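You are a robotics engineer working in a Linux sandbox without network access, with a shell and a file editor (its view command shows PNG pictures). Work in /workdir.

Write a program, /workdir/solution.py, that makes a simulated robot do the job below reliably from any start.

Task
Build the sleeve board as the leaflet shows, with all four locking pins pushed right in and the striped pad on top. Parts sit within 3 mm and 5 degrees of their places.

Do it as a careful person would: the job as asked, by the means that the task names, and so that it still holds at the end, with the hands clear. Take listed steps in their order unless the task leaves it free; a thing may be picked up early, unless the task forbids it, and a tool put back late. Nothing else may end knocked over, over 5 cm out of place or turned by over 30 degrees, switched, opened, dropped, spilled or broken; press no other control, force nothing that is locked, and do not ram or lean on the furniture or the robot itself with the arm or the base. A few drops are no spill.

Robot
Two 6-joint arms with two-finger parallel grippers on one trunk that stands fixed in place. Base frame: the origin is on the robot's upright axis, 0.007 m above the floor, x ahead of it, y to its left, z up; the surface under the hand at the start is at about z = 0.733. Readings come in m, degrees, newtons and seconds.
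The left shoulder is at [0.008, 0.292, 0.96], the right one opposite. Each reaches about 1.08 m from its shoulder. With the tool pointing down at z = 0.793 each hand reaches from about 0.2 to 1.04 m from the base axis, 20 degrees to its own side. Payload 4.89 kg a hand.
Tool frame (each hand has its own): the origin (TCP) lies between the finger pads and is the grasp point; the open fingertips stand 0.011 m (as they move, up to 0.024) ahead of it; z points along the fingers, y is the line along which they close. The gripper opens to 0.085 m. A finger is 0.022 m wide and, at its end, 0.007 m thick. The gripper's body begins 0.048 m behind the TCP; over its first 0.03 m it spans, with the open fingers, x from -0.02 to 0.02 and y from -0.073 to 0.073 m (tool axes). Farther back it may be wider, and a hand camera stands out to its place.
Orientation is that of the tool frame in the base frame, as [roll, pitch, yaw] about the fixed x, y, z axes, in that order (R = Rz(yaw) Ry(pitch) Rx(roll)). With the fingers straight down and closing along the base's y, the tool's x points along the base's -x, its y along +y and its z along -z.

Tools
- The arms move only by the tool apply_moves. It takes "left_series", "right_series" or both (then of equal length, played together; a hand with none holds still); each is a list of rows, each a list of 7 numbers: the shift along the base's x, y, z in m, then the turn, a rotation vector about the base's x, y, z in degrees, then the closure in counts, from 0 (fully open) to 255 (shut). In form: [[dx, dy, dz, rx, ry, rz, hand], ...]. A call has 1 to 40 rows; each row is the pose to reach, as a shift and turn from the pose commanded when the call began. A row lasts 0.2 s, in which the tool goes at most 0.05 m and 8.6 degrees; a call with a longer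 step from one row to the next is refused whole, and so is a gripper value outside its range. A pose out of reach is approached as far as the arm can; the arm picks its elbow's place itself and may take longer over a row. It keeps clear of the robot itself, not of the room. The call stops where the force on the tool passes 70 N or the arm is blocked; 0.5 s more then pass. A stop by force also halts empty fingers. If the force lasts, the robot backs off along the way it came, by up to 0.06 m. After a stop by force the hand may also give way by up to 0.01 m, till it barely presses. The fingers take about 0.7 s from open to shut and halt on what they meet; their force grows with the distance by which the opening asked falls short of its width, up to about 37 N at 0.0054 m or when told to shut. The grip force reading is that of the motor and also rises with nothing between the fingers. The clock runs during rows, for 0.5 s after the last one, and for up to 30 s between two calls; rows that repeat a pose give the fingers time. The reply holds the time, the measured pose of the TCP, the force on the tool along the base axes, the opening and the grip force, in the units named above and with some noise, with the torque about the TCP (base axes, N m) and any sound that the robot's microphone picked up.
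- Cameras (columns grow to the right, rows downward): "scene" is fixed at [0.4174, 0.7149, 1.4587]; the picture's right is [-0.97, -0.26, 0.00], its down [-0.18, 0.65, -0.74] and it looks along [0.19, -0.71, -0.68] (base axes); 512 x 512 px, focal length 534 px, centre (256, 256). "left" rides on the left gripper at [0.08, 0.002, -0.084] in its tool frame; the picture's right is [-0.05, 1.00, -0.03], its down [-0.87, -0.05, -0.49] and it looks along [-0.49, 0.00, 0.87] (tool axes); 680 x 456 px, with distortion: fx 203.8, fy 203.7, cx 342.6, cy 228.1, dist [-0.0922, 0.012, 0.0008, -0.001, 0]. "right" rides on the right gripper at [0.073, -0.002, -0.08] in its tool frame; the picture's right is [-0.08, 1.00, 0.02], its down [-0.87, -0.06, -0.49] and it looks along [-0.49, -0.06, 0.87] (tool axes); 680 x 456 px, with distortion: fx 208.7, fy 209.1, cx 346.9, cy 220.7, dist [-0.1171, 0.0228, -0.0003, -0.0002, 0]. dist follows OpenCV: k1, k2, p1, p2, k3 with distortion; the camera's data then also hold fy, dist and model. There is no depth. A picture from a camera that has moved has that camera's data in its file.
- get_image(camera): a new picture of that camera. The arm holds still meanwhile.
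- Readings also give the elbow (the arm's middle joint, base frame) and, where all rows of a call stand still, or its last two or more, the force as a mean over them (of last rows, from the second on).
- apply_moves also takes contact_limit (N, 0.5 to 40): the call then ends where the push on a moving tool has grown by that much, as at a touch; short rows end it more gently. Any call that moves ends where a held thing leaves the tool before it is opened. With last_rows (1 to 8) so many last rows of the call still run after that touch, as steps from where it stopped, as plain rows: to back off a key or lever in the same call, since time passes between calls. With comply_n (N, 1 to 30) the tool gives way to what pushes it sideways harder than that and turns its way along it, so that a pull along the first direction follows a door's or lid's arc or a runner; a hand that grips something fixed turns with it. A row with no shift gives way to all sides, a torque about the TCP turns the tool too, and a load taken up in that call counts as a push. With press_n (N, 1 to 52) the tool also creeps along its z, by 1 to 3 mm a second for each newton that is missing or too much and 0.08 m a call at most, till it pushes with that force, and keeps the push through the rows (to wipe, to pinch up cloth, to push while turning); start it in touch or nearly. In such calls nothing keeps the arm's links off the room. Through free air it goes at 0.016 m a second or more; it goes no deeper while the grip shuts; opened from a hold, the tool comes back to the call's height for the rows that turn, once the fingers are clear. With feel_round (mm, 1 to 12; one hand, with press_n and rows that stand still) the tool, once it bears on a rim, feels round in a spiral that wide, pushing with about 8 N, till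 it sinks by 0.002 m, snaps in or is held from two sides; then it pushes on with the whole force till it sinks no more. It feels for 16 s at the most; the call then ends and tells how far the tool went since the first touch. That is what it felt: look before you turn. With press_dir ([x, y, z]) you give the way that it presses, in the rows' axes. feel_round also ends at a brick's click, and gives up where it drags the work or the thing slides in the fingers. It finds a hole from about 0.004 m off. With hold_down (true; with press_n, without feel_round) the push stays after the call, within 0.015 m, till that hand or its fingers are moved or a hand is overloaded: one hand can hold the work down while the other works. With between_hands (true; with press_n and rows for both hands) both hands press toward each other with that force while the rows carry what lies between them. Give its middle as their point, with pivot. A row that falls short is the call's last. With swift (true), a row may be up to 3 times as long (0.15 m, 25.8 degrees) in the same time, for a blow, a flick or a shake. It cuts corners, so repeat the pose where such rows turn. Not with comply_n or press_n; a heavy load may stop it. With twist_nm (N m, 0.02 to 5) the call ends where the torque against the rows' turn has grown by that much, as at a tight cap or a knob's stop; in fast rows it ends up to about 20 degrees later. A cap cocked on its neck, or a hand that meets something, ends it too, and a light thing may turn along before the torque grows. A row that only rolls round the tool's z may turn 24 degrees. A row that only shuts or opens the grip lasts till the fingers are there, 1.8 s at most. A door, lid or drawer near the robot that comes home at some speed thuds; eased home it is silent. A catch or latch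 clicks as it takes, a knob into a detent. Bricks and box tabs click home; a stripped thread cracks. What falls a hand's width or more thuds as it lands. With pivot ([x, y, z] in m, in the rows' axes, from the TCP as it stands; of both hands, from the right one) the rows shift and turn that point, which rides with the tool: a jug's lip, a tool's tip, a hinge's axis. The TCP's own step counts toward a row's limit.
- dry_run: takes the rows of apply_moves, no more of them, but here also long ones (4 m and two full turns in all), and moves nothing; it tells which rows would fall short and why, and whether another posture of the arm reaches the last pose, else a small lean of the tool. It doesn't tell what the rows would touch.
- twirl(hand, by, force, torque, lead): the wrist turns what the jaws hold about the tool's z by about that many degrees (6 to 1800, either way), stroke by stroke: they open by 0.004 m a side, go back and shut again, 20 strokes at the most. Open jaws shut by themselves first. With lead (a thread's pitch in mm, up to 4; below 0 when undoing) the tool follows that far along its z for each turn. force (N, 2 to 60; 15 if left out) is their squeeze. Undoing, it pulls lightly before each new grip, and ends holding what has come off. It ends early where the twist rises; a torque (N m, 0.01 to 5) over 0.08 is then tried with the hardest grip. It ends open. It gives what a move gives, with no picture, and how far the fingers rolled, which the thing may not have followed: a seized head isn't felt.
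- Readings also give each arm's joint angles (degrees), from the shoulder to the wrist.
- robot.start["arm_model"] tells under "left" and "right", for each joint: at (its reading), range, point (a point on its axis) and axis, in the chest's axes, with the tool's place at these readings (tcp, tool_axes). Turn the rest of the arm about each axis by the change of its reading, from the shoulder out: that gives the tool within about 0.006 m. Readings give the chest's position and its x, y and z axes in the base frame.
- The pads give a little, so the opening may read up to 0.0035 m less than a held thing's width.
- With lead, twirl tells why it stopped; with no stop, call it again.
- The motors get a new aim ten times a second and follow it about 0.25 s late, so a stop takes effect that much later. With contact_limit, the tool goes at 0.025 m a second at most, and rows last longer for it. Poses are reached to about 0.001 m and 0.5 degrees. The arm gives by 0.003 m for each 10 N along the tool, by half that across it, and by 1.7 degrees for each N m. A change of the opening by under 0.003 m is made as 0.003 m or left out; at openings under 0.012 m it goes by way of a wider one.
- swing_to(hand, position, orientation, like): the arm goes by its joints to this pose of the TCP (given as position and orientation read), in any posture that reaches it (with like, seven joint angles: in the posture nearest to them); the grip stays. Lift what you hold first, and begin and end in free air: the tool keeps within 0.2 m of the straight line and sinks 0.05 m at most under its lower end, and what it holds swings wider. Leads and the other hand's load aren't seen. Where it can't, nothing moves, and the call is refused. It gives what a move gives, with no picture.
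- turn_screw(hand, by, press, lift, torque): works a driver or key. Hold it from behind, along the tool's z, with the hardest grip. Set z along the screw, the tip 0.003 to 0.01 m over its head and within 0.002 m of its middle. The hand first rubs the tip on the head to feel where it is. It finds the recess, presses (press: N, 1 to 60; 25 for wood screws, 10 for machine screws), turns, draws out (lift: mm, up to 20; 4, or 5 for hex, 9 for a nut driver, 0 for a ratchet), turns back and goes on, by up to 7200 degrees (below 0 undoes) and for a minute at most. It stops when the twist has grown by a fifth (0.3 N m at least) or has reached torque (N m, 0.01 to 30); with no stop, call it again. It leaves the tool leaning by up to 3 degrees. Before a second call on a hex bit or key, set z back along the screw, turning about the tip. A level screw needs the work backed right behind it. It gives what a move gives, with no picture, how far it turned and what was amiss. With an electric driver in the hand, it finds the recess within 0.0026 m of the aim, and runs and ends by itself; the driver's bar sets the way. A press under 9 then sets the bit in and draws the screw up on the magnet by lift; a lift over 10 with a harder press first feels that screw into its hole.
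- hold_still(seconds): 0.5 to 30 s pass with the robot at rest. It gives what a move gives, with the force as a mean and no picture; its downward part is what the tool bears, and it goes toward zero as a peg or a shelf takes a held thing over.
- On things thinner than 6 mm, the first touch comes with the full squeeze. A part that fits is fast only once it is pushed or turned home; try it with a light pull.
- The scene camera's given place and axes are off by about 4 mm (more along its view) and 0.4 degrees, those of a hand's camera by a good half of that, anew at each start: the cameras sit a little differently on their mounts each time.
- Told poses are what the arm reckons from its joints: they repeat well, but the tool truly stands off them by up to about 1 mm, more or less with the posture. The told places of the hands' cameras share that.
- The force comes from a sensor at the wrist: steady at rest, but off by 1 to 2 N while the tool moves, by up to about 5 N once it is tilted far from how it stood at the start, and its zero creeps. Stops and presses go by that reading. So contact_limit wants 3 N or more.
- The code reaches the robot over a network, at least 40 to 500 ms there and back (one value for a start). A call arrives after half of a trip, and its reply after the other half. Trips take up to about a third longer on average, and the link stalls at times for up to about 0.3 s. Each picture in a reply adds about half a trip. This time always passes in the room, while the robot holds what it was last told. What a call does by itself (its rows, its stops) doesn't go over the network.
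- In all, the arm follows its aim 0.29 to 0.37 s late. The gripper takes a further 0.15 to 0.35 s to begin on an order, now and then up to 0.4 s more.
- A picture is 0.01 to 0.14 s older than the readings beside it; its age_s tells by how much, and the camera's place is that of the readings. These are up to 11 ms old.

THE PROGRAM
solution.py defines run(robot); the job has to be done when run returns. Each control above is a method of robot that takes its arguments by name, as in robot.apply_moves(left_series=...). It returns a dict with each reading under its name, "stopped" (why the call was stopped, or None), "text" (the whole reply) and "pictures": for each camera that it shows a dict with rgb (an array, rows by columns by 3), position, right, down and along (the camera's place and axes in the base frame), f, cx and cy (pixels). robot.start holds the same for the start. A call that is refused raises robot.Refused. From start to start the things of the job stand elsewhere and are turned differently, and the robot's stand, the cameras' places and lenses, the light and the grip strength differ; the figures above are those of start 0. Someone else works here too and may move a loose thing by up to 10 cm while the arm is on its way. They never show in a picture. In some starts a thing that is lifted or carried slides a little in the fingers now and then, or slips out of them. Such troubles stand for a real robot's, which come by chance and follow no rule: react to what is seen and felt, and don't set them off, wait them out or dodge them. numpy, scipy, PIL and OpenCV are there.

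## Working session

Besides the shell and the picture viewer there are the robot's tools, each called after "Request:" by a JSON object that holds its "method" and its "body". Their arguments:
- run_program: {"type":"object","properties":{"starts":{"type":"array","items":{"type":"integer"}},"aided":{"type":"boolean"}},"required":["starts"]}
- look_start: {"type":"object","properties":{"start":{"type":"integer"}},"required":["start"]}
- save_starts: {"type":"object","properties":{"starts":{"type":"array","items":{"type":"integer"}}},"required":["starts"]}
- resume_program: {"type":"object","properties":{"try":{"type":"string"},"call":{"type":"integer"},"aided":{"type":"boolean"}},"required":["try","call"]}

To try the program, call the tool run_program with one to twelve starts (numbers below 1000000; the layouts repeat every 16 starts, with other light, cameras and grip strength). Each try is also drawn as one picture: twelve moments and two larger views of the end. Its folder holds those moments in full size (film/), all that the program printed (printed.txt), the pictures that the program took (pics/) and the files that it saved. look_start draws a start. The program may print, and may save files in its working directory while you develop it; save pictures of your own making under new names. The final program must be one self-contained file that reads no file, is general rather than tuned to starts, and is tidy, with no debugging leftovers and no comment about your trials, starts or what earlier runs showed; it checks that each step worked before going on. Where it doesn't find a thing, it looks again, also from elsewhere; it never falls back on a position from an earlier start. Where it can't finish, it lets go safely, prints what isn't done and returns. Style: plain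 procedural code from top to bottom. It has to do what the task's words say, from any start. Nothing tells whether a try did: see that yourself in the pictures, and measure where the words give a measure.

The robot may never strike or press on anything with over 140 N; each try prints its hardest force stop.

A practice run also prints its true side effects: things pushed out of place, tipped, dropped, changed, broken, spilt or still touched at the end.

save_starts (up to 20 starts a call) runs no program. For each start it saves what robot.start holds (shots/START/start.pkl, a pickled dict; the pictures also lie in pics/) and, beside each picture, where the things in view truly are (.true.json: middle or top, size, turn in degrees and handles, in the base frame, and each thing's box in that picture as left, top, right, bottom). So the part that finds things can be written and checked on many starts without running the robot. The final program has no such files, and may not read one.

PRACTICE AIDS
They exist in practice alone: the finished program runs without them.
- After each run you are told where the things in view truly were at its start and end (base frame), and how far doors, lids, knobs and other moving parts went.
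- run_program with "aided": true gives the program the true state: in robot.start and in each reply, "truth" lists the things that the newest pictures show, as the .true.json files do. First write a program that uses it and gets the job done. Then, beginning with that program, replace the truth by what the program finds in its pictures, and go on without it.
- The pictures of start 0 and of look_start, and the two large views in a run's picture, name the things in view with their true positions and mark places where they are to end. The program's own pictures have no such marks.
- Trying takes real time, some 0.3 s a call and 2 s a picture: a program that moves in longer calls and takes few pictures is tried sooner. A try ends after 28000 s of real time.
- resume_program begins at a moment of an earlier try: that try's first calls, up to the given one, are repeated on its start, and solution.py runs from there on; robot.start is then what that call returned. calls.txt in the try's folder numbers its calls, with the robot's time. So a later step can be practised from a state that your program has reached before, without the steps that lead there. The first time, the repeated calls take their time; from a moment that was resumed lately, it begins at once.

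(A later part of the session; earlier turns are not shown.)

```bash
cd /workdir && wc -l src/*.py dev/*.py
```

```text
    23 src/00_head.py
    55 src/10_geometry.py
   111 src/20_shapes.py
   102 src/30_arms.py
   230 src/40_views.py
   283 src/50_find.py
   200 src/60_moves.py
   156 src/70_survey.py
   202 src/80_handle.py
   231 src/85_mount.py
    28 src/90_run.py
    32 dev/at.py
    31 dev/base0.py
    23 dev/cam.py
    22 dev/ed.py
    17 dev/exp1.py
    70 dev/exp2.py
    13 dev/exp3.py
   150 dev/geofit.py
    62 dev/harness.py
    10 dev/load.py
    11 dev/make.py
    16 dev/mont.py
    35 dev/replay.py
     8 dev/show.py
    60 dev/t1.py
    15 dev/t2.py
    10 dev/t3.py
    12 dev/t4.py
     9 dev/t5.py
    19 dev/t6.py
     1 dev/traces.py
     7 dev/truth.py
  2254 total
```

```bash
cd /workdir && cat src/00_head.py src/10_geometry.py src/20_shapes.py src/30_arms.py
```

```text
"""Builds the sleeve board: base, two posts, two pins, arm board, two pins, two dowels, pad."""
import copy
import functools
import itertools

import cv2
import numpy as np
from scipy import ndimage
from scipy.spatial import ConvexHull
from scipy.spatial.distance import cdist
from scipy.spatial.transform import Rotation

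X, Y, Z = np.eye(3)
HANDS = ("left", "right")
PINS = ("pin 1", "pin 2", "pin 3", "pin 4")
DOWELS = ("dowel 1", "dowel 2")
ORDER = ("post", "knee", *PINS[:2], "arm", *PINS[2:], *DOWELS, "pad")


class Setback(Exception):
    """A step didn't work; the text tells how."""


# ---------------------------------------------------------------- geometry

def unit(v):
    v = np.asarray(v, float)
    return v / np.maximum(np.linalg.norm(v, axis=-1, keepdims=True), 1e-12)


def turn(axis, degrees):
    return Rotation.from_rotvec(np.asarray(axis, float) * np.radians(degrees)).as_matrix()


def rotvec(R):
    return Rotation.from_matrix(R).as_rotvec(degrees=True)


def frame(p=(0, 0, 0), R=np.eye(3)):
    T = np.eye(4)
    T[:3, :3], T[:3, 3] = R, p
    return T


def inverse(T):
    return frame(-T[:3, :3].T @ T[:3, 3], T[:3, :3].T)


def place(T, points):
    return np.asarray(points, float) @ T[:3, :3].T + T[:3, 3]


def shifted(T, by):
    return frame(T[:3, 3] + by, T[:3, :3])


def heading(v):
    return np.degrees(np.arctan2(v[1], v[0]))


def angle_between(a, b):
    return np.degrees(np.arccos(np.clip(unit(a) @ unit(b), -1, 1)))


def swing(a, b):
    """The smallest rotation that takes direction a to direction b."""
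    return turn(unit(np.cross(a, b)), angle_between(a, b))


def between(A, B, share):
    return frame(A[:3, 3] + share * (B - A)[:3, 3], turn(rotvec(B[:3, :3] @ A[:3, :3].T), share) @ A[:3, :3])


def apart(A, B):
    """Distance and angle between two poses."""
    return np.linalg.norm(A[:3, 3] - B[:3, 3]), np.linalg.norm(rotvec(A[:3, :3] @ B[:3, :3].T))


# ---------------------------------------------------------------- the kit
# Sizes are those of a kit of scale 1; the scale of the kit at hand is measured.
# Boards have x from the slots to the far end and z up from their underside, posts have
# their origin midway between the tenons, pins and dowels have z along their axis.

SLOTS = (-0.145, -0.060)
DOWEL_HOLES = (-0.103, 0.100)
BASE_TOP, BASE_HALF_WIDTH, BOARD = 0.023, 0.045, 0.020
SHOULDER, TENON_END = 0.042, 0.062
ARM_LEVEL = BASE_TOP + 2 * SHOULDER
PIN_HEAD, PIN_LENGTH = 0.020, 0.080
DOWEL_HALF = 0.013


def arm_half_width(x):
    return 0.026 - 0.004 * x / 0.19


def box(xs, ys, zs):
    return np.array(list(itertools.product(xs, ys, zs)), float)


def ring(centre, a, b, radius, corners=16):
    t = np.arange(corners) * 2 * np.pi / corners
    return np.array(centre) + radius * (np.outer(np.cos(t), a) + np.outer(np.sin(t), b))


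def lathed(profile):
    return np.vstack([ring((0, 0, z), X, Y, radius, 20) for z, radius in profile])


def plank(half_widths, radii, zs, inset=0.0):
    """Corner points of a board with rounded corners; each pair is (slot end, far end)."""
    points = []
    for end, half_width, radius in zip((-1, 1), half_widths, radii):
        half_width -= end * radius * (half_widths[1] - half_widths[0]) / 0.38
        for t, side, z in itertools.product(np.linspace(0, np.pi / 2, 6), (-1, 1), zs):
            points.append((end * (0.19 - radius + (radius - inset) * np.cos(t)),
                           side * (half_width - radius + (radius - inset) * np.sin(t)), z))
    return np.array(points)


def make_shape(pieces, rims=()):
    """A shape from convex pieces and the rims of its holes, with samples along its edges."""
    hulls = [ConvexHull(piece) for piece in pieces]
    solids = [np.unique(hull.equations.round(6), axis=0) for hull in hulls]
    edges = []
    for hull, solid in zip(hulls, solids):
        for face, neighbours in enumerate(hull.neighbors):
            for corner, other in enumerate(neighbours):
                n1, n2 = hull.equations[face, :3], hull.equations[other, :3]
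                if other > face and n1 @ n2 < 0.9999:
                    a, b = hull.points[np.delete(hull.simplices[face], corner)]
                    edges.append((a, b, n1, n2, [s for s in solids if s is not solid]))
    for rim, normal in rims:
        edges += [(a, b, normal, normal, []) for a, b in zip(rim, np.roll(rim, 1, 0))]
    rows = []
    for a, b, n1, n2, others in edges:
        count = int(np.linalg.norm(b - a) / 0.0025 + 0.7)
        for t in (np.arange(count) + 0.5) / count:
            p = a + t * (b - a)
            if all((s[:, :3] @ p + s[:, 3]).max() > 1e-5 for s in others):
                rows.append([p, unit(b - a), n1, n2])
    points, along, n1, n2 = np.array(rows).transpose(1, 0, 2)
    corners = np.vstack(pieces)
    return dict(points=points, along=along, n1=n1, n2=n2, solids=solids, pieces=pieces,
                sharp=((n1 * n2).sum(1) < 0.6) | (n1 == n2).all(1), corners=corners,
                radius=np.linalg.norm(corners, axis=1).max())


def make_shapes():
    def slots(z):
        return [(box((x - 0.0204, x + 0.0204), (-0.0083, 0.0083), (z,))[[0, 1, 3, 2]], Z)
                for x in SLOTS]

    def cross_hole(x, half_width, z, radius):
        return [(ring((x, side * half_width, z), X, Z, radius, 10), side * Y) for side in (-1, 1)]

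    tenons = [np.vstack([box((-0.02, 0.02), (-0.008, 0.008), (up * SHOULDER, up * 0.058)),
                         box((-0.0186, 0.0186), (-0.0066, 0.0066), (up * TENON_END,))])
              for up in (-1, 1)]
    tenon_holes = cross_hole(0, 0.008, -0.0523, 0.0039) + cross_hole(0, 0.008, 0.0523, 0.0039)
    horns = [np.vstack([box((0.036,), (-0.016, 0.016), (up * 0.013, up * SHOULDER)),
                        box((0.100,), (-0.016, 0.016), (up * 0.031, up * SHOULDER))])
             for up in (-1, 1)]
    base_rims, arm_rims = slots(BASE_TOP), slots(BOARD)
    for x in SLOTS:
        base_rims += cross_hole(x, BASE_HALF_WIDTH, BASE_TOP - BOARD / 2, 0.0035)
        arm_rims += cross_hole(x, arm_half_width(x), BOARD / 2, 0.0035)
    arm_rims += [(ring((x, 0, BOARD), X, Y, 0.0064), Z) for x in DOWEL_HOLES]
    tapered = (0.030, 0.022), (0.006, 0.020)
    return dict(
        base=make_shape([plank((0.045, 0.045), (0.012, 0.012), (0.003, BASE_TOP))], base_rims),
        arm=make_shape([plank(*tapered, (0, BOARD))], arm_rims),
        pad=make_shape([np.vstack([plank(*tapered, (0, 0.0185)), plank(*tapered, (BOARD,), 0.0015)])]),
        post=make_shape([box((-0.028, 0.028), (-0.016, 0.016), (-SHOULDER, SHOULDER))] + tenons,
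                        tenon_holes),
        knee=make_shape([box((-0.028, 0.036), (-0.016, 0.016), (-SHOULDER, SHOULDER))]
                        + horns + tenons, tenon_holes),
        pin=make_shape([lathed([(0, 0.0073), (0.0007, 0.008), (0.0193, 0.008), (PIN_HEAD, 0.0073)]),
                        lathed([(PIN_HEAD, 0.003), (0.073, 0.003), (PIN_LENGTH, 0.001)])]),
        dowel=make_shape([lathed([(-DOWEL_HALF, 0.0044), (-0.0097, 0.006),
                                  (0.0097, 0.006), (DOWEL_HALF, 0.0044)])]),
        holder=make_shape([box((-0.0775, 0.0775), (-0.085, 0.085), (0, 0.025))]),
        rest=make_shape([box((-0.095, 0.095), (-0.017, 0.039), (0, 0.020)),
                         box((-0.095, 0.095), (-0.039, -0.017), (0, 0.004))]))


SHAPES = make_shapes()


# ---------------------------------------------------------------- the arms

UPPER_ARM, FOREARM, WRIST_SIDE, WRIST_AHEAD, TOOL_LENGTH = 0.425, 0.392, 0.134, 0.100, 0.242
JOINT_LOW = np.array([-160, -80, 12, -60, 15, -171])
JOINT_HIGH = np.array([160, 108, 156, 267, 165, 171])
LINK_RADII = np.repeat([0.062, 0.052, 0.056, 0.056, 0.050], 6)
FULL_OPENING = 0.085
HAND_EXTRAS = [box((0.060, 0.112), (-0.022, 0.022), (-0.135, -0.074)),
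               box((-0.064, -0.035), (-0.022, 0.022), (-0.135, -0.085))]
DOWN = np.diag([-1.0, 1.0, -1.0])


def side_of(hand):
    return 1 if hand == "left" else -1


def other_hand(hand):
    return HANDS[hand == "left"]


def tool_pose(job, hand):
    reading = job["reading"]
    return frame(reading[hand + "_position"],
                 Rotation.from_euler("xyz", reading[hand + "_orientation"], degrees=True).as_matrix())


def tool_force(job, hand):
    return np.array(job["reading"][hand + "_force"])


def opening(job, hand):
    return job["reading"][hand + "_width"]


def pointing(yaw=0.0, lean=0.0):
    """Fingers down, leaning ahead (away from the camera) by lean, then turned by yaw."""
    return turn(Z, yaw) @ turn(Y, -lean) @ DOWN


def posture(job, hand, T):
    """Joint angles and link end points that bring the tool to T; None if it is out of reach."""
    mirror = np.array([1.0, -side_of(hand), 1.0])
    tool_x, tool_z = T[:3, 0] * mirror, T[:3, 2] * mirror
    wrist = (T[:3, 3] - job["shoulder"][hand]) * mirror - TOOL_LENGTH * tool_z
    spread = np.hypot(wrist[0], wrist[1])
    if spread < 1.5 * WRIST_SIDE:
        return None
    azimuth = np.arctan2(wrist[1], wrist[0]) - np.arcsin(WRIST_SIDE / spread)
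    ahead = np.array([np.cos(azimuth), np.sin(azimuth), 0])
    across = np.array([-ahead[1], ahead[0], 0])
    pitch = np.arctan2(tool_z @ ahead, -tool_z[2])
    link = np.cos(pitch) * ahead + np.sin(pitch) * Z
    knuckle = wrist - WRIST_AHEAD * link - WRIST_SIDE * across
    bend = (knuckle @ knuckle - UPPER_ARM ** 2 - FOREARM ** 2) / (2 * UPPER_ARM * FOREARM)
    if abs(bend) > 1:
        return None
    bend = np.arccos(bend)
    lift = (np.arctan2(knuckle @ ahead, knuckle[2])
            - np.arctan2(FOREARM * np.sin(bend), UPPER_ARM + FOREARM * np.cos(bend)))
    roll = np.arctan2(mirror[1] * (T[:3, 1] * mirror) @ link, -tool_x @ link)
    joints = np.degrees([azimuth, lift, bend, lift + bend + pitch,
                         np.arccos(np.clip(tool_z @ across, -1, 1)), roll])
    if (joints < JOINT_LOW).any() or (joints > JOINT_HIGH).any():
        return None
    elbow = UPPER_ARM * (np.sin(lift) * ahead + np.cos(lift) * Z)
    offset = WRIST_SIDE * across
    links = [(offset, elbow + offset), (elbow, knuckle), (knuckle, knuckle + offset),
             (knuckle + offset, wrist), (wrist, wrist + 0.07 * tool_z)]
    return joints, np.array(links) * mirror + job["shoulder"][hand]


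def fingertip(width):
    """How far the fingertips stand ahead of the TCP at this opening."""
    return np.sqrt(0.057 ** 2 - (width / 2 - 0.006) ** 2) - 0.0328


def hand_pieces(width):
    """The fingers (first two), their links and the gripper's body as boxes in the tool frame."""
    tip, y = fingertip(width), width / 2

    def taper(half, near, near_z, far, far_z):
        return np.stack([box((-half, half), near, (near_z,)), box((-half, half), far, (far_z,))],
                        1).reshape(8, 3)

    finger = [taper(0.011, (y, y + 0.015), tip - 0.038, (y, y + 0.008), tip),
              taper(0.014, (y + 0.006, y + 0.032), tip - 0.066, (y + 0.002, y + 0.022), tip - 0.036),
              taper(0.020, (0.006, y + 0.030), -0.090, (y + 0.002, y + 0.022), tip - 0.040)]
    return ([piece * (1, side, 1) for piece in finger for side in (-1, 1)]
            + [box((-0.020, 0.020), (-0.030, 0.030), (-0.075, -0.047)),
               box((-0.039, 0.039), (-0.043, 0.043), (-0.170, -0.072))])


def arm_pieces(job, hand):
    """Convex pieces in the base frame that cover an arm as it stands."""
    T = tool_pose(job, hand)
    reached = posture(job, hand, T)
    ball = unit(box(*[(-1, 0, 1)] * 3))
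    return ([place(T, piece) for piece in hand_pieces(opening(job, hand)) + HAND_EXTRAS]
            + [np.vstack([end + radius * ball for end in link])
               for link, radius in zip(reached[1] if reached else (), LINK_RADII[::6])])
```

```bash
cd /workdir && cat src/40_views.py src/50_find.py
```

```text
# ---------------------------------------------------------------- pictures

def camera_pose(job, view):
    """Where the camera truly was: its told place, corrected by the measured error of its mount."""
    error = job["mount"][view["hand"]] + view["error"]
    return view["told"] @ frame(error[:3], Rotation.from_rotvec(error[3:]).as_matrix())


def to_pixels(view, q):
    """Pixels of points in the camera's frame, and whether they lie in the picture."""
    lens = view["lens"]
    depth = np.maximum(q[..., 2], np.hypot(q[..., 0], q[..., 1]) / 3 + 1e-6)
    x, y = q[..., 0] / depth, q[..., 1] / depth
    k1, k2, p1, p2, k3 = lens["dist"]
    r = x * x + y * y
    gain = 1 + r * (k1 + r * (k2 + r * k3))
    u = lens["f"] * (x * gain + 2 * p1 * x * y + p2 * (r + 2 * x * x)) + lens["cx"] - 0.5
    v = lens["fy"] * (y * gain + p1 * (r + 2 * y * y) + 2 * p2 * x * y) + lens["cy"] - 0.5
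    rows, columns = lens["rgb"].shape[:2]
    return np.stack([u, v], -1), (r < 4) & (u > 6) & (u < columns - 7) & (v > 6) & (v < rows - 7)


def project(job, view, points):
    """Pixels of points in the base frame, and whether the picture shows them past the fingers."""
    pixels, inside = to_pixels(view, place(inverse(camera_pose(job, view)), points))
    return pixels, inside & (pixel_values(view["free"], pixels) > 0)


def pixel_values(image, pixels):
    at = np.clip(np.rint(pixels).astype(int), 0, np.array(image.shape[1::-1]) - 1)
    return image[at[..., 1], at[..., 0]]


def outline_mask(view, pieces):
    """The pixels that convex pieces, given in the camera's frame, cover."""
    mask = np.zeros(view["lens"]["rgb"].shape[:2], np.uint8)
    for piece in pieces:
        if len(piece) <= 12:
            piece = ((piece[:, None] + piece[None]) / 2).reshape(-1, 3)
        piece = piece[piece[:, 2] > 0]
        if len(piece) > 2:
            pixels = np.rint(to_pixels(view, piece)[0]).astype(np.int32)
            cv2.fillConvexPoly(mask, cv2.convexHull(pixels), 1)
    return mask


def mask_fingers(job, view):
    T = inverse(camera_pose(job, view)) @ view["tool"]
    fingers = outline_mask(view, [place(T, piece) for piece in hand_pieces(view["width"])])
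    margin = 7 if view["hand"] in job["calibrated"] else 21
    other_arm = outline_mask(view, [place(inverse(camera_pose(job, view)), piece) for piece in view["other_arm"]])
    view["free"] = 1 - (other_arm | cv2.dilate(fingers, cv2.getStructuringElement(cv2.MORPH_ELLIPSE, (margin,) * 2)))
    return fingers


def colour_classes(job, view, rgb, fingers):
    """Masks of table, wood, pin heads and stripes, with colours taken relative to the table's."""
    logs = np.log(cv2.GaussianBlur(rgb, (0, 0), 0.8) + 2)
    tint = logs[..., [0, 2]] - logs[..., [1]]
    spots = box(np.arange(0.3, 0.9, 0.01), np.arange(-0.55, 0.55, 0.01), (job["table"],))
    pixels, shown = project(job, view, spots)
    samples = pixel_values(tint, pixels[shown])
    red, blue = (samples - np.median(tint[fingers], 0)).T
    samples = samples[(red < 0.05) & (red + blue < -0.08)]
    if len(samples) > 100:
        job["table_tint"][view["hand"]].append(np.median(samples, 0))
    known = job["table_tint"][view["hand"]] or [np.median(tint[fingers], 0) - 0.2]
    red, blue = (tint - np.median(known, 0)).transpose(2, 0, 1)
    table = (red < 0.12) & (red > -0.35) & (abs(blue) < 0.15) & (red + blue < 0.2)
    wood = (red > 0.17) & (red - blue > 0.2) & (red < 0.9)
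    stripes = cv2.blur(((red + blue > 0.17) & (red - blue < 0.25)).astype(np.float32), (3, 3)) > 0.5
    return dict(table=table, wood=wood, stripes=stripes, red=(red > 0.75) & (red + blue > 0.45))


def edge_maps(rgb):
    """Edge directions as doubled angles, near 0 on plain areas, at several blurs."""
    smooth = cv2.GaussianBlur(rgb, (0, 0), 0.7)
    gv, gu = np.gradient(smooth, axis=(0, 1))
    doubled = np.dstack([(gu * gu - gv * gv).sum(2), 2 * (gu * gv).sum(2)])
    power = (gu * gu + gv * gv).sum(2)
    doubled /= (0.5 * power + 0.5 * cv2.dilate(power, np.ones((3, 3))) + 25)[..., None]
    return {blur: blur * cv2.GaussianBlur(doubled, (0, 0), blur) for blur in (0.7, 1.5, 3)}


def make_view(job, hand, picture):
    u, _, vt = np.linalg.svd(np.array([picture["right"], picture["down"], picture["along"]]).T)
    view = dict(hand=hand, lens=picture, told=frame(picture["position"], u @ vt), error=np.zeros(6),
                tool=tool_pose(job, hand), width=opening(job, hand), other_arm=arm_pieces(job, other_hand(hand)))
    rgb = picture["rgb"].astype(np.float32)
    fingers = cv2.erode(mask_fingers(job, view), np.ones((45, 45), np.uint8)) > 0
    colours = colour_classes(job, view, rgb, fingers)
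    red, stripes = (cv2.GaussianBlur(colours[name].astype(np.float32), (0, 0), 0.8) for name in ("red", "stripes"))
    view.update(colours=colours, light=np.dstack([rgb ** 2, 150 ** 2 * red]),
                edges=edge_maps(np.dstack([rgb, 150 * red])), pad_edges=edge_maps(np.dstack([50 * stripes] * 2)))
    return view


def take_view(job, hand):
    return make_view(job, hand, job["robot"].get_image(camera=hand)["pictures"][hand])


# ---------------------------------------------------------------- fitting shapes to edges

def hidden_by(job, thing, eye, points):
    """Which points the thing hides from the eye."""
    shape, T = SHAPES[thing["kind"]], inverse(thing["T"])
    eye, points = place(T, eye) / job["scale"], place(T, points) / job["scale"]
    hidden = np.zeros(len(points), bool)
    near = np.linalg.norm(np.cross(unit(points - eye), eye), axis=1) < shape["radius"]
    for solid in shape["solids"] if near.any() else ():
        a = solid[:, :3] @ eye + solid[:, 3] + 3e-4
        b = points[near] @ solid[:, :3].T + solid[:, 3] + 3e-4
        t = a / np.where(abs(a - b) < 1e-12, 1e-12, a - b)
        hidden[near] |= np.where(b < a, t, 0).max(1).clip(0) < np.where(b > a, t, 1).min(1).clip(None, 1)
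    return hidden


def visible_edges(job, view, name):
    """Samples on those edges of a thing that this view should show, and the edges' directions."""
    thing = job["things"][name]
    shape, T = SHAPES[thing["kind"]], thing["T"]
    eye = camera_pose(job, view)[:3, 3]
    points = place(T, shape["points"] * job["scale"])
    toward = unit(eye - points) @ T[:3, :3]
    low, high = np.sort([(toward * shape[n]).sum(1) for n in ("n1", "n2")], 0)
    shown = np.where(shape["sharp"], (high > 0.2) & ((low < 0) | (low > 0.15)), low * high < 0)
    index = np.flatnonzero(shown & project(job, view, points)[1])
    for other in job["things"].values():
        if (thing["kind"], other["kind"]) != ("pin", "rest"):
            index = index[~hidden_by(job, other, eye, points[index])]
    return points[index], shape["along"][index] @ T[:3, :3].T


def edge_normals(job, view, points, along):
    pixels = project(job, view, points)[0]
    tangent = project(job, view, points + 1e-4 * along)[0] - pixels
    return pixels, unit(tangent)[:, ::-1] * (-1, 1)


def edge_offsets(view, pixels, normals, span):
    """How far along its normal each sample lies from the picture's edge, and that edge's contrast."""
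    steps = np.arange(-span - 1.5, span + 1.6, 0.5)
    profile = 0
    for aside in (-1, 0, 1):
        at = pixels + aside * normals[:, ::-1] * (-1, 1)
        at = (at[:, None] + normals[:, None] * steps[:, None]).astype(np.float32)
        profile = profile + cv2.remap(view["light"], at, None, cv2.INTER_CUBIC).clip(1) / 3
    slope = np.linalg.norm(profile[:, 3:] - profile[:, :-3], axis=2)
    contrast = np.linalg.norm(np.sqrt(profile[:, 4:-1]) - np.sqrt(profile[:, 1:-4]), axis=2)
    steps = steps[1:-4] + 0.75
    contrast *= (slope[:, 1:-1] >= slope[:, :-2]) & (slope[:, 1:-1] > slope[:, 2:])
    best = (np.sqrt(contrast) * np.exp(-0.5 * (steps / span) ** 2)).argmax(1)
    rows = np.arange(len(best))
    before, peak, after = (slope[rows, best + k] for k in range(3))
    fraction = (before - after) / np.minimum(before - 2 * peak + after, -1e-6)
    return steps[best] + 0.25 * fraction.clip(-1, 1), contrast[rows, best]


def freedom(names, pivot, shift, degrees):
    """Things that move as one in a fit, by about so much along and about the axes of the pivot."""
    return dict(names=names, pivot=pivot, moved=np.zeros(6),
                spread=np.r_[np.broadcast_to(shift, 3), np.radians(np.broadcast_to(degrees, 3))] + 1e-7)


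def resting(job, names, shift=0.01, degrees=8):
    """The freedom of things that can only slide on what they lie on."""
    return freedom(names, frame(job["things"][names[0]]["T"][:3, 3]), (shift, shift, 0), (0, 0, degrees))


def move_things(job, names, change):
    for name in names:
        T = change @ job["things"][name]["T"]
        job["things"][name]["T"] = frame(T[:3, 3], Rotation.from_matrix(T[:3, :3]).as_matrix())


def fit(job, views, groups, spans=(6, 4, 3, 2, 2), calibrate=False):
    """Moves the groups of things till their edges lie on those in the views.

    With calibrate, the cameras' mounts, the kit's scale and the table's height are fitted too."""
    first_view, first_mount = 6 * len(groups), 6 * (len(groups) + len(views))
    loose = 1.0 if calibrate else 1e-5
    wobble = np.repeat([5e-4, 1e-3], 3) * (1.0 if len(views) > 1 else 1e-3)
    spread = np.concatenate([group["spread"] for group in groups] + [wobble] * len(views)
                            + [loose * np.repeat([0.004, 0.005], 3)] * 2 + [loose * np.array([0.1, 0.03])])
    for view in views:
        view["error"] = np.zeros(6)
    for span in spans:
        state = np.concatenate([group["moved"] for group in groups] + [view["error"] for view in views]
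                               + [job["mount"][hand] * calibrate for hand in HANDS] + [np.zeros(2)])
        H, b = np.diag(spread ** -2.0), -state / spread ** 2
        for (v, view), (g, group) in itertools.product(enumerate(views), enumerate(groups)):
            for name in group["names"]:
                points, along = visible_edges(job, view, name)
                if len(points) < 3:
                    continue
                pixels, normals = edge_normals(job, view, points, along)
                offsets, contrast = edge_offsets(view, pixels, normals, span)
                nudged = project(job, view, points + 1e-5 * np.eye(3)[:, None])[0]
                gain = ((nudged - pixels) * normals).sum(2).T / 1e-5

                def effect(T):
                    return np.c_[gain @ T[:3, :3], np.cross(points - T[:3, 3], gain) @ T[:3, :3]]

                foot = np.r_[job["things"][name]["T"][:2, 3], job["table"]]
                by_camera = -effect(camera_pose(job, view))
                J = np.c_[effect(group["pivot"]), by_camera, by_camera,
                          (gain * (points - foot)).sum(1), gain[:, 2]]
                starts = 6 * g, first_view + 6 * v, first_mount + 6 * HANDS.index(view["hand"])
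                columns = np.r_[np.add.outer(starts, np.arange(6)).ravel(), -2, -1]
                weight = (np.clip(contrast / 12 - 0.35, 0, 1) / ((0.25 * span) ** 2 + 1.5 * offsets ** 2)
                          * np.minimum(np.linalg.norm(gain, axis=1) / 1200, 1))
                H[np.ix_(columns, columns)] += J.T @ (J * weight[:, None])
                b[columns] += J.T @ (weight * offsets)
        step = spread * np.linalg.solve(H * np.outer(spread, spread), b * spread)
        steps = iter(step[:-2].reshape(-1, 6))
        for group, change in zip(groups, steps):
            pivot = group["pivot"] @ frame(change[:3], Rotation.from_rotvec(change[3:]).as_matrix())
            move_things(job, group["names"], pivot @ inverse(group["pivot"]))
            group.update(pivot=pivot, moved=group["moved"] + change)
        for view, change in zip(views, steps):
            view["error"] = view["error"] + change
        if calibrate:
            for hand, change in zip(HANDS, steps):
                job["mount"][hand] = job["mount"][hand] + change
            for thing in job["things"].values():
                thing["T"] = shifted(thing["T"], Z * (step[-1] + step[-2] * (thing["T"][2, 3] - job["table"])))
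            job["scale"] *= 1 + step[-2]
            job["table"] += step[-1]


# ---------------------------------------------------------------- finding things

AREA = np.array([[0.1, -0.85], [1.25, 0.85]])
MAP_CELL = 0.005
COLOUR = dict(pad="stripes", pin="red")
ON_ITS_SIDE = turn(X, 90)
LIES = dict(base=[np.eye(3)], arm=[np.eye(3)], pad=[np.eye(3)], holder=[np.eye(3)], rest=[np.eye(3)],
            post=[np.eye(3), ON_ITS_SIDE, turn(Y, 90)],
            knee=[turn(Y, 13.7), turn(Y, -5), ON_ITS_SIDE, turn(Y, -90), turn(Y, 90)],
            pin=[turn(Y, 95.4)], dowel=[np.eye(3), ON_ITS_SIDE])


def grid(cell, z):
    xs, ys = (np.arange(low, high, cell) for low, high in AREA.T)
    return np.stack(np.meshgrid(xs, ys, [z], indexing="ij"), -1)[:, :, 0]


def silhouette(job, view, thing, pieces=slice(None)):
    T = inverse(camera_pose(job, view)) @ thing["T"]
    return outline_mask(view, [place(T, piece * job["scale"])
                               for piece in SHAPES[thing["kind"]]["pieces"][pieces]]) > 0


def unexplained(job, view):
    """The pixels that show neither the fingers nor a thing that is already found."""
    covered = np.zeros(view["free"].shape, np.uint8)
    for thing in job["things"].values():
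        covered |= silhouette(job, view, thing)
    return (view["free"] > 0) & (cv2.dilate(covered, np.ones((3, 3), np.uint8)) == 0)


def votes(job, views, masks, colour, points):
    """The share of the views that show this colour at each point, and how well it is seen."""
    agreed, seen = np.zeros((2,) + points.shape[:-1], np.float32)
    for view, mask in zip(views, masks):
        distance = np.linalg.norm(points - view["told"][:3, 3], axis=-1)
        near = distance < 0.65
        pixels, shown = project(job, view, points[near])
        weight = shown * pixel_values(mask, pixels) * (0.4 / np.maximum(distance[near], 0.2)) ** 2
        seen[near] += weight
        agreed[near] += weight * pixel_values(view["colours"][colour], pixels)
    return agreed / (seen + 0.1), seen


def distance_to(job, thing, points):
    """A lower bound of each point's distance from the thing; below 0 inside it."""
    local = place(inverse(thing["T"]), points) / job["scale"]
    shape = SHAPES[thing["kind"]]
    distance = np.maximum(shape["corners"].min(0) - local, local - shape["corners"].max(0)).max(-1)
    near = distance < 0.1
    distance[near] = np.min([(local[near] @ solid[:, :3].T + solid[:, 3]).max(-1)
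                             for solid in shape["solids"]], 0)
    return distance * job["scale"]


def corners_of(job, thing):
    return place(thing["T"], SHAPES[thing["kind"]]["corners"] * job["scale"])


def middle_of(job, name):
    corners = corners_of(job, job["things"][name])
    return (corners.min(0) + corners.max(0)) / 2


def work(job):
    """The parts that are put together so far, the uppermost wooden board first."""
    return sorted(job["built"], key=lambda name: name != "arm")


def beds(job, kind, cells, on_things):
    """Where a thing may lie: (height over the table, its turn, the cells of that surface)."""
    found = [(0.003 * (kind == "base"), lie, on_map(job, "bare" if kind == "dowel" else "top", cells))
             for lie in LIES[kind]]
    for thing in job["things"].values():
        top = corners_of(job, thing)[:, 2].max()
        if thing["kind"] == "rest" and kind == "pin":
            over = distance_to(job, thing, cells + Z * (job["table"] + 0.002)) < 0.01
            found = [(level, lie, area & ~over) for level, lie, area in found]
            found.append((0.0089 * job["scale"], turn(Y, 90), over))
        elif on_things and thing["kind"] not in ("pin", "dowel"):
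            over = distance_to(job, thing, cells + Z * (top - 0.005)) < 0.3 * SHAPES[kind]["radius"]
            found += [(top - job["table"], lie, over) for lie in LIES[kind]]
    return found


def guesses(job, views, kind, on_things=False):
    """Rough poses at which blobs of the right colour and cross-section lie."""
    shape, colour = SHAPES[kind], COLOUR.get(kind, "wood")
    body = (shape["pieces"][0] if kind == "pin" else shape["corners"]) * job["scale"]
    cell = 0.004 if np.ptp(body, axis=0).max() > 0.05 else 0.002
    masks = [view["free"] > 0 if kind == "pin" else unexplained(job, view) for view in views]
    found = []
    for level, lie, area in beds(job, kind, grid(cell, 0), on_things):
        low, high = (body @ lie.T).min(0), (body @ lie.T).max(0)
        lying = frame(np.r_[-(low + high)[:2] / 2, job["table"] + level - low[2]], lie)
        tall = high[2] - low[2]
        heights = job["table"] + level + tall * np.array([0.35, 0.75] if tall > 0.05 else [0.7])
        half = int(np.linalg.norm((high - low)[:2]) / 2 / cell) + 5
        steps = np.arange(-half, half + 1) * cell
        layers = []
        for z in heights:
            spots = box(steps, steps, (z,)).reshape(len(steps), len(steps), 3)
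            gap = distance_to(job, dict(kind=kind, T=lying), spots)
            if cell < 0.004:
                gap = np.linalg.norm(spots[..., :2], axis=2) - (high - low)[:2].mean() / 2
            inner, outer = gap < 0, (gap > cell) & (gap < 3.5 * cell)
            layers.append((votes(job, views, masks, colour, grid(cell, z))[0] ** 2,
                           (inner / inner.sum() - outer / outer.sum()).astype(np.float32)))
        yaws = np.arange(0, 360, 360 if cell < 0.004 else 3 if half > 30 else 8)
        best, best_yaw = np.zeros((2,) + layers[0][0].shape, np.float32)
        for yaw in yaws:
            spin = cv2.getRotationMatrix2D((half, half), float(yaw), 1)
            score = sum(cv2.filter2D(layer, -1, cv2.warpAffine(pattern, spin, pattern.shape))
                        for layer, pattern in layers) / len(layers)
            best_yaw[score > best] = yaw
            best = np.maximum(best, score)
        best *= area
        peaks = np.argwhere((best == ndimage.maximum_filter(best, 9)) & (best > 0.15))
        for i, j in sorted(peaks, key=lambda at: -best[tuple(at)])[:6]:
            spot = np.r_[AREA[0] + cell * np.array([i, j]), 0]
            found.append((best[i, j], frame(spot, turn(Z, best_yaw[i, j])), lying))
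    found.sort(key=lambda guess: -guess[0])
    return [guess for guess in found[:14] if guess[0] > 0.6 * found[0][0]]


def edge_scores(job, views, kind, poses, blur=0.7):
    """For each pose, roughly how well the shape's edges match those in the views."""
    shape, poses = SHAPES[kind], np.array(poses)
    some = slice(None, None, 1 + shape["sharp"].sum() // 200)
    local = shape["points"][some] * job["scale"]
    axes = poses[:, :3, :3].transpose(0, 2, 1)
    points, along = local @ axes + poses[:, None, :3, 3], shape["along"][some] @ axes
    total, count = np.zeros((2, len(poses)))
    for view in views:
        eyes = (axes @ (camera_pose(job, view)[:3, 3] - poses[:, :3, 3])[..., None])[..., 0]
        front1, front2 = (eyes @ shape[n][some].T > (local * shape[n][some]).sum(1) for n in ("n1", "n2"))
        facing = np.nonzero((front1 != front2) | (front1 & shape["sharp"][some]))
        pixels, shown = project(job, view, points[facing])
        u, v = unit(project(job, view, points[facing] + 1e-4 * along[facing])[0] - pixels).T
        edges = view["pad_edges" if kind == "pad" else "edges"][blur]
        match = (pixel_values(edges, pixels) * np.c_[v * v - u * u, -2 * u * v]).sum(1)
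        total += np.bincount(facing[0], match * shown, len(poses))
        count += np.bincount(facing[0], shown, len(poses))
    return total / np.maximum(count, 0.8 * np.median(count) + 1)


def search(job, views, group, tries=120):
    """Brings a group near the best match of its first thing, from farther off than a fit can."""
    thing, pivot = job["things"][group["names"][0]], group["pivot"]
    chance = np.random.default_rng(0)
    kept = np.zeros((1, 6))
    for width, blur in ((1.0, 3), (0.4, 3), (0.2, 1.5), (0.08, 1.5), (0.04, 0.7)):
        steps = kept[chance.integers(len(kept), size=tries)]
        steps = np.r_[kept, steps + width * group["spread"] * chance.normal(size=steps.shape)]
        changes = np.tile(np.eye(4), (len(steps), 1, 1))
        changes[:, :3, 3], changes[:, :3, :3] = steps[:, :3], Rotation.from_rotvec(steps[:, 3:]).as_matrix()
        changes = pivot @ changes @ inverse(pivot)
        order = np.argsort(-edge_scores(job, views, thing["kind"], changes @ thing["T"], blur))
        kept = steps[order[:tries // 20]]
    move_things(job, group["names"], changes[order[0]])


def likeness(job, views, *names):
    """How well edges and colours in the views agree with the poses of these things, from 0 to 1."""
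    edged, coloured = [], []
    for view, name in itertools.product(views, names):
        thing = job["things"][name]
        shiny = thing["kind"] == "pin"
        points, along = visible_edges(job, view, name)
        if len(points):
            offsets, contrast = edge_offsets(view, *edge_normals(job, view, points, along), 3)
            edged += list((abs(offsets) < 1 + shiny) & (contrast > 7))
            shown = silhouette(job, view, thing, slice(1 if shiny else None)) & (view["free"] > 0)
            coloured += list(view["colours"][COLOUR.get(thing["kind"], "wood")][shown][::3])
    return sum(edged) / max(len(edged), 10) * min(1.0, sum(coloured) / (0.8 * len(coloured) + 1))


def refit(job, views, group):
    """Fits a group to the views, with a search if need be; leaves it as it was if they don't show it."""
    thing = job["things"][group["names"][0]]
    before, tried = thing["T"], []
    for wide in (False, True):
        if wide:
            search(job, views, group)
        fit(job, views, [dict(group, pivot=thing["T"] @ inverse(before) @ group["pivot"])])
        tried.append((likeness(job, views, *group["names"]) - 0.05 * wide, thing["T"]))
        move_things(job, group["names"], before @ inverse(thing["T"]))
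        if tried[-1][0] > 0.85:
            break
    quality, T = max(tried, key=lambda result: result[0])
    say('   refit', group['names'][0], len(views), [round(t[0], 2) for t in tried], diff(before, T))  # DEV
    if quality > 0.55:
        move_things(job, group["names"], T @ inverse(before))
    return quality > 0.55


def nearest_views(job, views, point, count=4):
    showing = [view for view in views if project(job, view, point)[1]]
    return sorted(showing, key=lambda view: np.linalg.norm(view["told"][:3, 3] - point))[:count]


def overlaps(job, thing):
    core = place(thing["T"], [SHAPES[thing["kind"]]["pieces"][0].mean(0) * job["scale"]])
    return any(distance_to(job, other, core)[0] < 0 for other in job["things"].values() if other is not thing)


def find(job, views, name, on_things=False):
    """Looks for a thing anywhere in the views; enters it in the job's things if it is there."""
    kind = name.split()[0]
    job["things"].pop(name, None)
    long, small = SHAPES[kind]["radius"] > 0.15, kind in ("pin", "dowel")
    best = (0.6, None)
    for score, spot, lying in guesses(job, views, kind, on_things):
        close = nearest_views(job, views, (spot @ lying)[:3, 3], 3)
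        if best[0] > 1 or not close:
            continue
        yaws = np.arange(0, 360, {"pin": 3, "dowel": 45, "post": 360}.get(kind, 180))
        poses = [spot @ frame(R=turn(Z, yaw)) @ lying for yaw in yaws]
        for T in [poses[edge_scores(job, close, kind, poses, 1.5).argmax()]] if small else poses:
            thing = job["things"][name] = dict(kind=kind, T=T)
            search(job, close, freedom([name], spot, (0.002, 0.002, 0) if small else (0.015, 0.008, 0),
                                       (0, 0, 2 if long else 10)))
            fit(job, close, [resting(job, [name])], (4, 3, 2))
            quality = likeness(job, close, name) + 0.5 * (score - 0.4)
            if quality > best[0] and not overlaps(job, thing):
                best = (quality, thing)
            del job["things"][name]
    if best[1]:
        job["things"][name] = best[1]
    return bool(best[1])


def map_table(job, views):
    """Maps the bare table, its outline, and a bound on the height of what else stands there."""
    cells = grid(MAP_CELL, job["table"])
    share, seen = votes(job, views, [unexplained(job, view) for view in views], "table", cells)
    bare = (share > 0.3) | job["bare"]
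    for thing in job["things"].values():
        bare |= distance_to(job, thing, cells + 0.012 * Z) < 0.015
    bare = ndimage.binary_opening(ndimage.binary_closing(bare, iterations=2), iterations=2)
    patches, _ = ndimage.label(bare)
    job["bare"] = patches == 1 + np.bincount(patches.ravel(), minlength=2)[1:].argmax()
    outline = cv2.convexHull(np.argwhere(job["bare"])[:, ::-1].astype(np.int32))
    job["top"] = cv2.fillConvexPoly(np.zeros(bare.shape, np.uint8), outline, 1) > 0
    rows = np.arange(len(bare))[:, None]
    last_bare = np.maximum.accumulate(rows * job["bare"])
    job["clutter"] = np.clip(1.4 * (MAP_CELL * (rows - last_bare) - 0.008), 0, 0.28) * (last_bare > 0)


def on_map(job, layer, points):
    at = (np.asarray(points)[..., :2] - AREA[0]) / MAP_CELL
    return pixel_values(job[layer], at[..., ::-1])


def find_base(job, views):
    """Finds the table's height, the kit's scale and the base board, which the rest builds on."""
    masks = [view["free"] > 0 for view in views]
    heights = job["table"] + np.arange(-0.03, 0.031, 0.003)
    discord = []
    for z in heights:
        share, seen = votes(job, views, masks, "table", grid(0.006, z + BOARD / 2))
        wood = votes(job, views, masks, "wood", grid(0.006, z + BOARD / 2))[0]
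        discord.append((share * wood * seen).sum() / seen.sum())
    job["table"] = heights[np.argmin(discord)]
    map_table(job, views)
    tried = []
    for job["scale"] in np.arange(0.88, 1.13, 0.04):
        tried += [(score, job["scale"]) for score, _, _ in guesses(job, views, "base")]
    job["scale"] = max(tried, default=(0, 1.0))[1]
    for _, spot, lying in guesses(job, views, "base")[:2]:
        before = {key: copy.deepcopy(job[key]) for key in ("scale", "table", "mount")}
        job["things"]["base"] = base = dict(kind="base", T=spot @ lying)
        search(job, views, freedom(["base"], spot, (0.01, 0.005, 0), (0, 0, 2)))
        fit(job, views, [resting(job, ["base"])], (10, 8, 6, 4), calibrate=True)
        poses = [base["T"], base["T"] @ frame(R=turn(Z, 180))]
        base["T"] = poses[edge_scores(job, views, "base", poses).argmax()]
        fit(job, views, [resting(job, ["base"])], (4, 3, 2), calibrate=True)
        if likeness(job, views, "base") > 0.65:
            return True
        job.update(before, things={})
    return False
```

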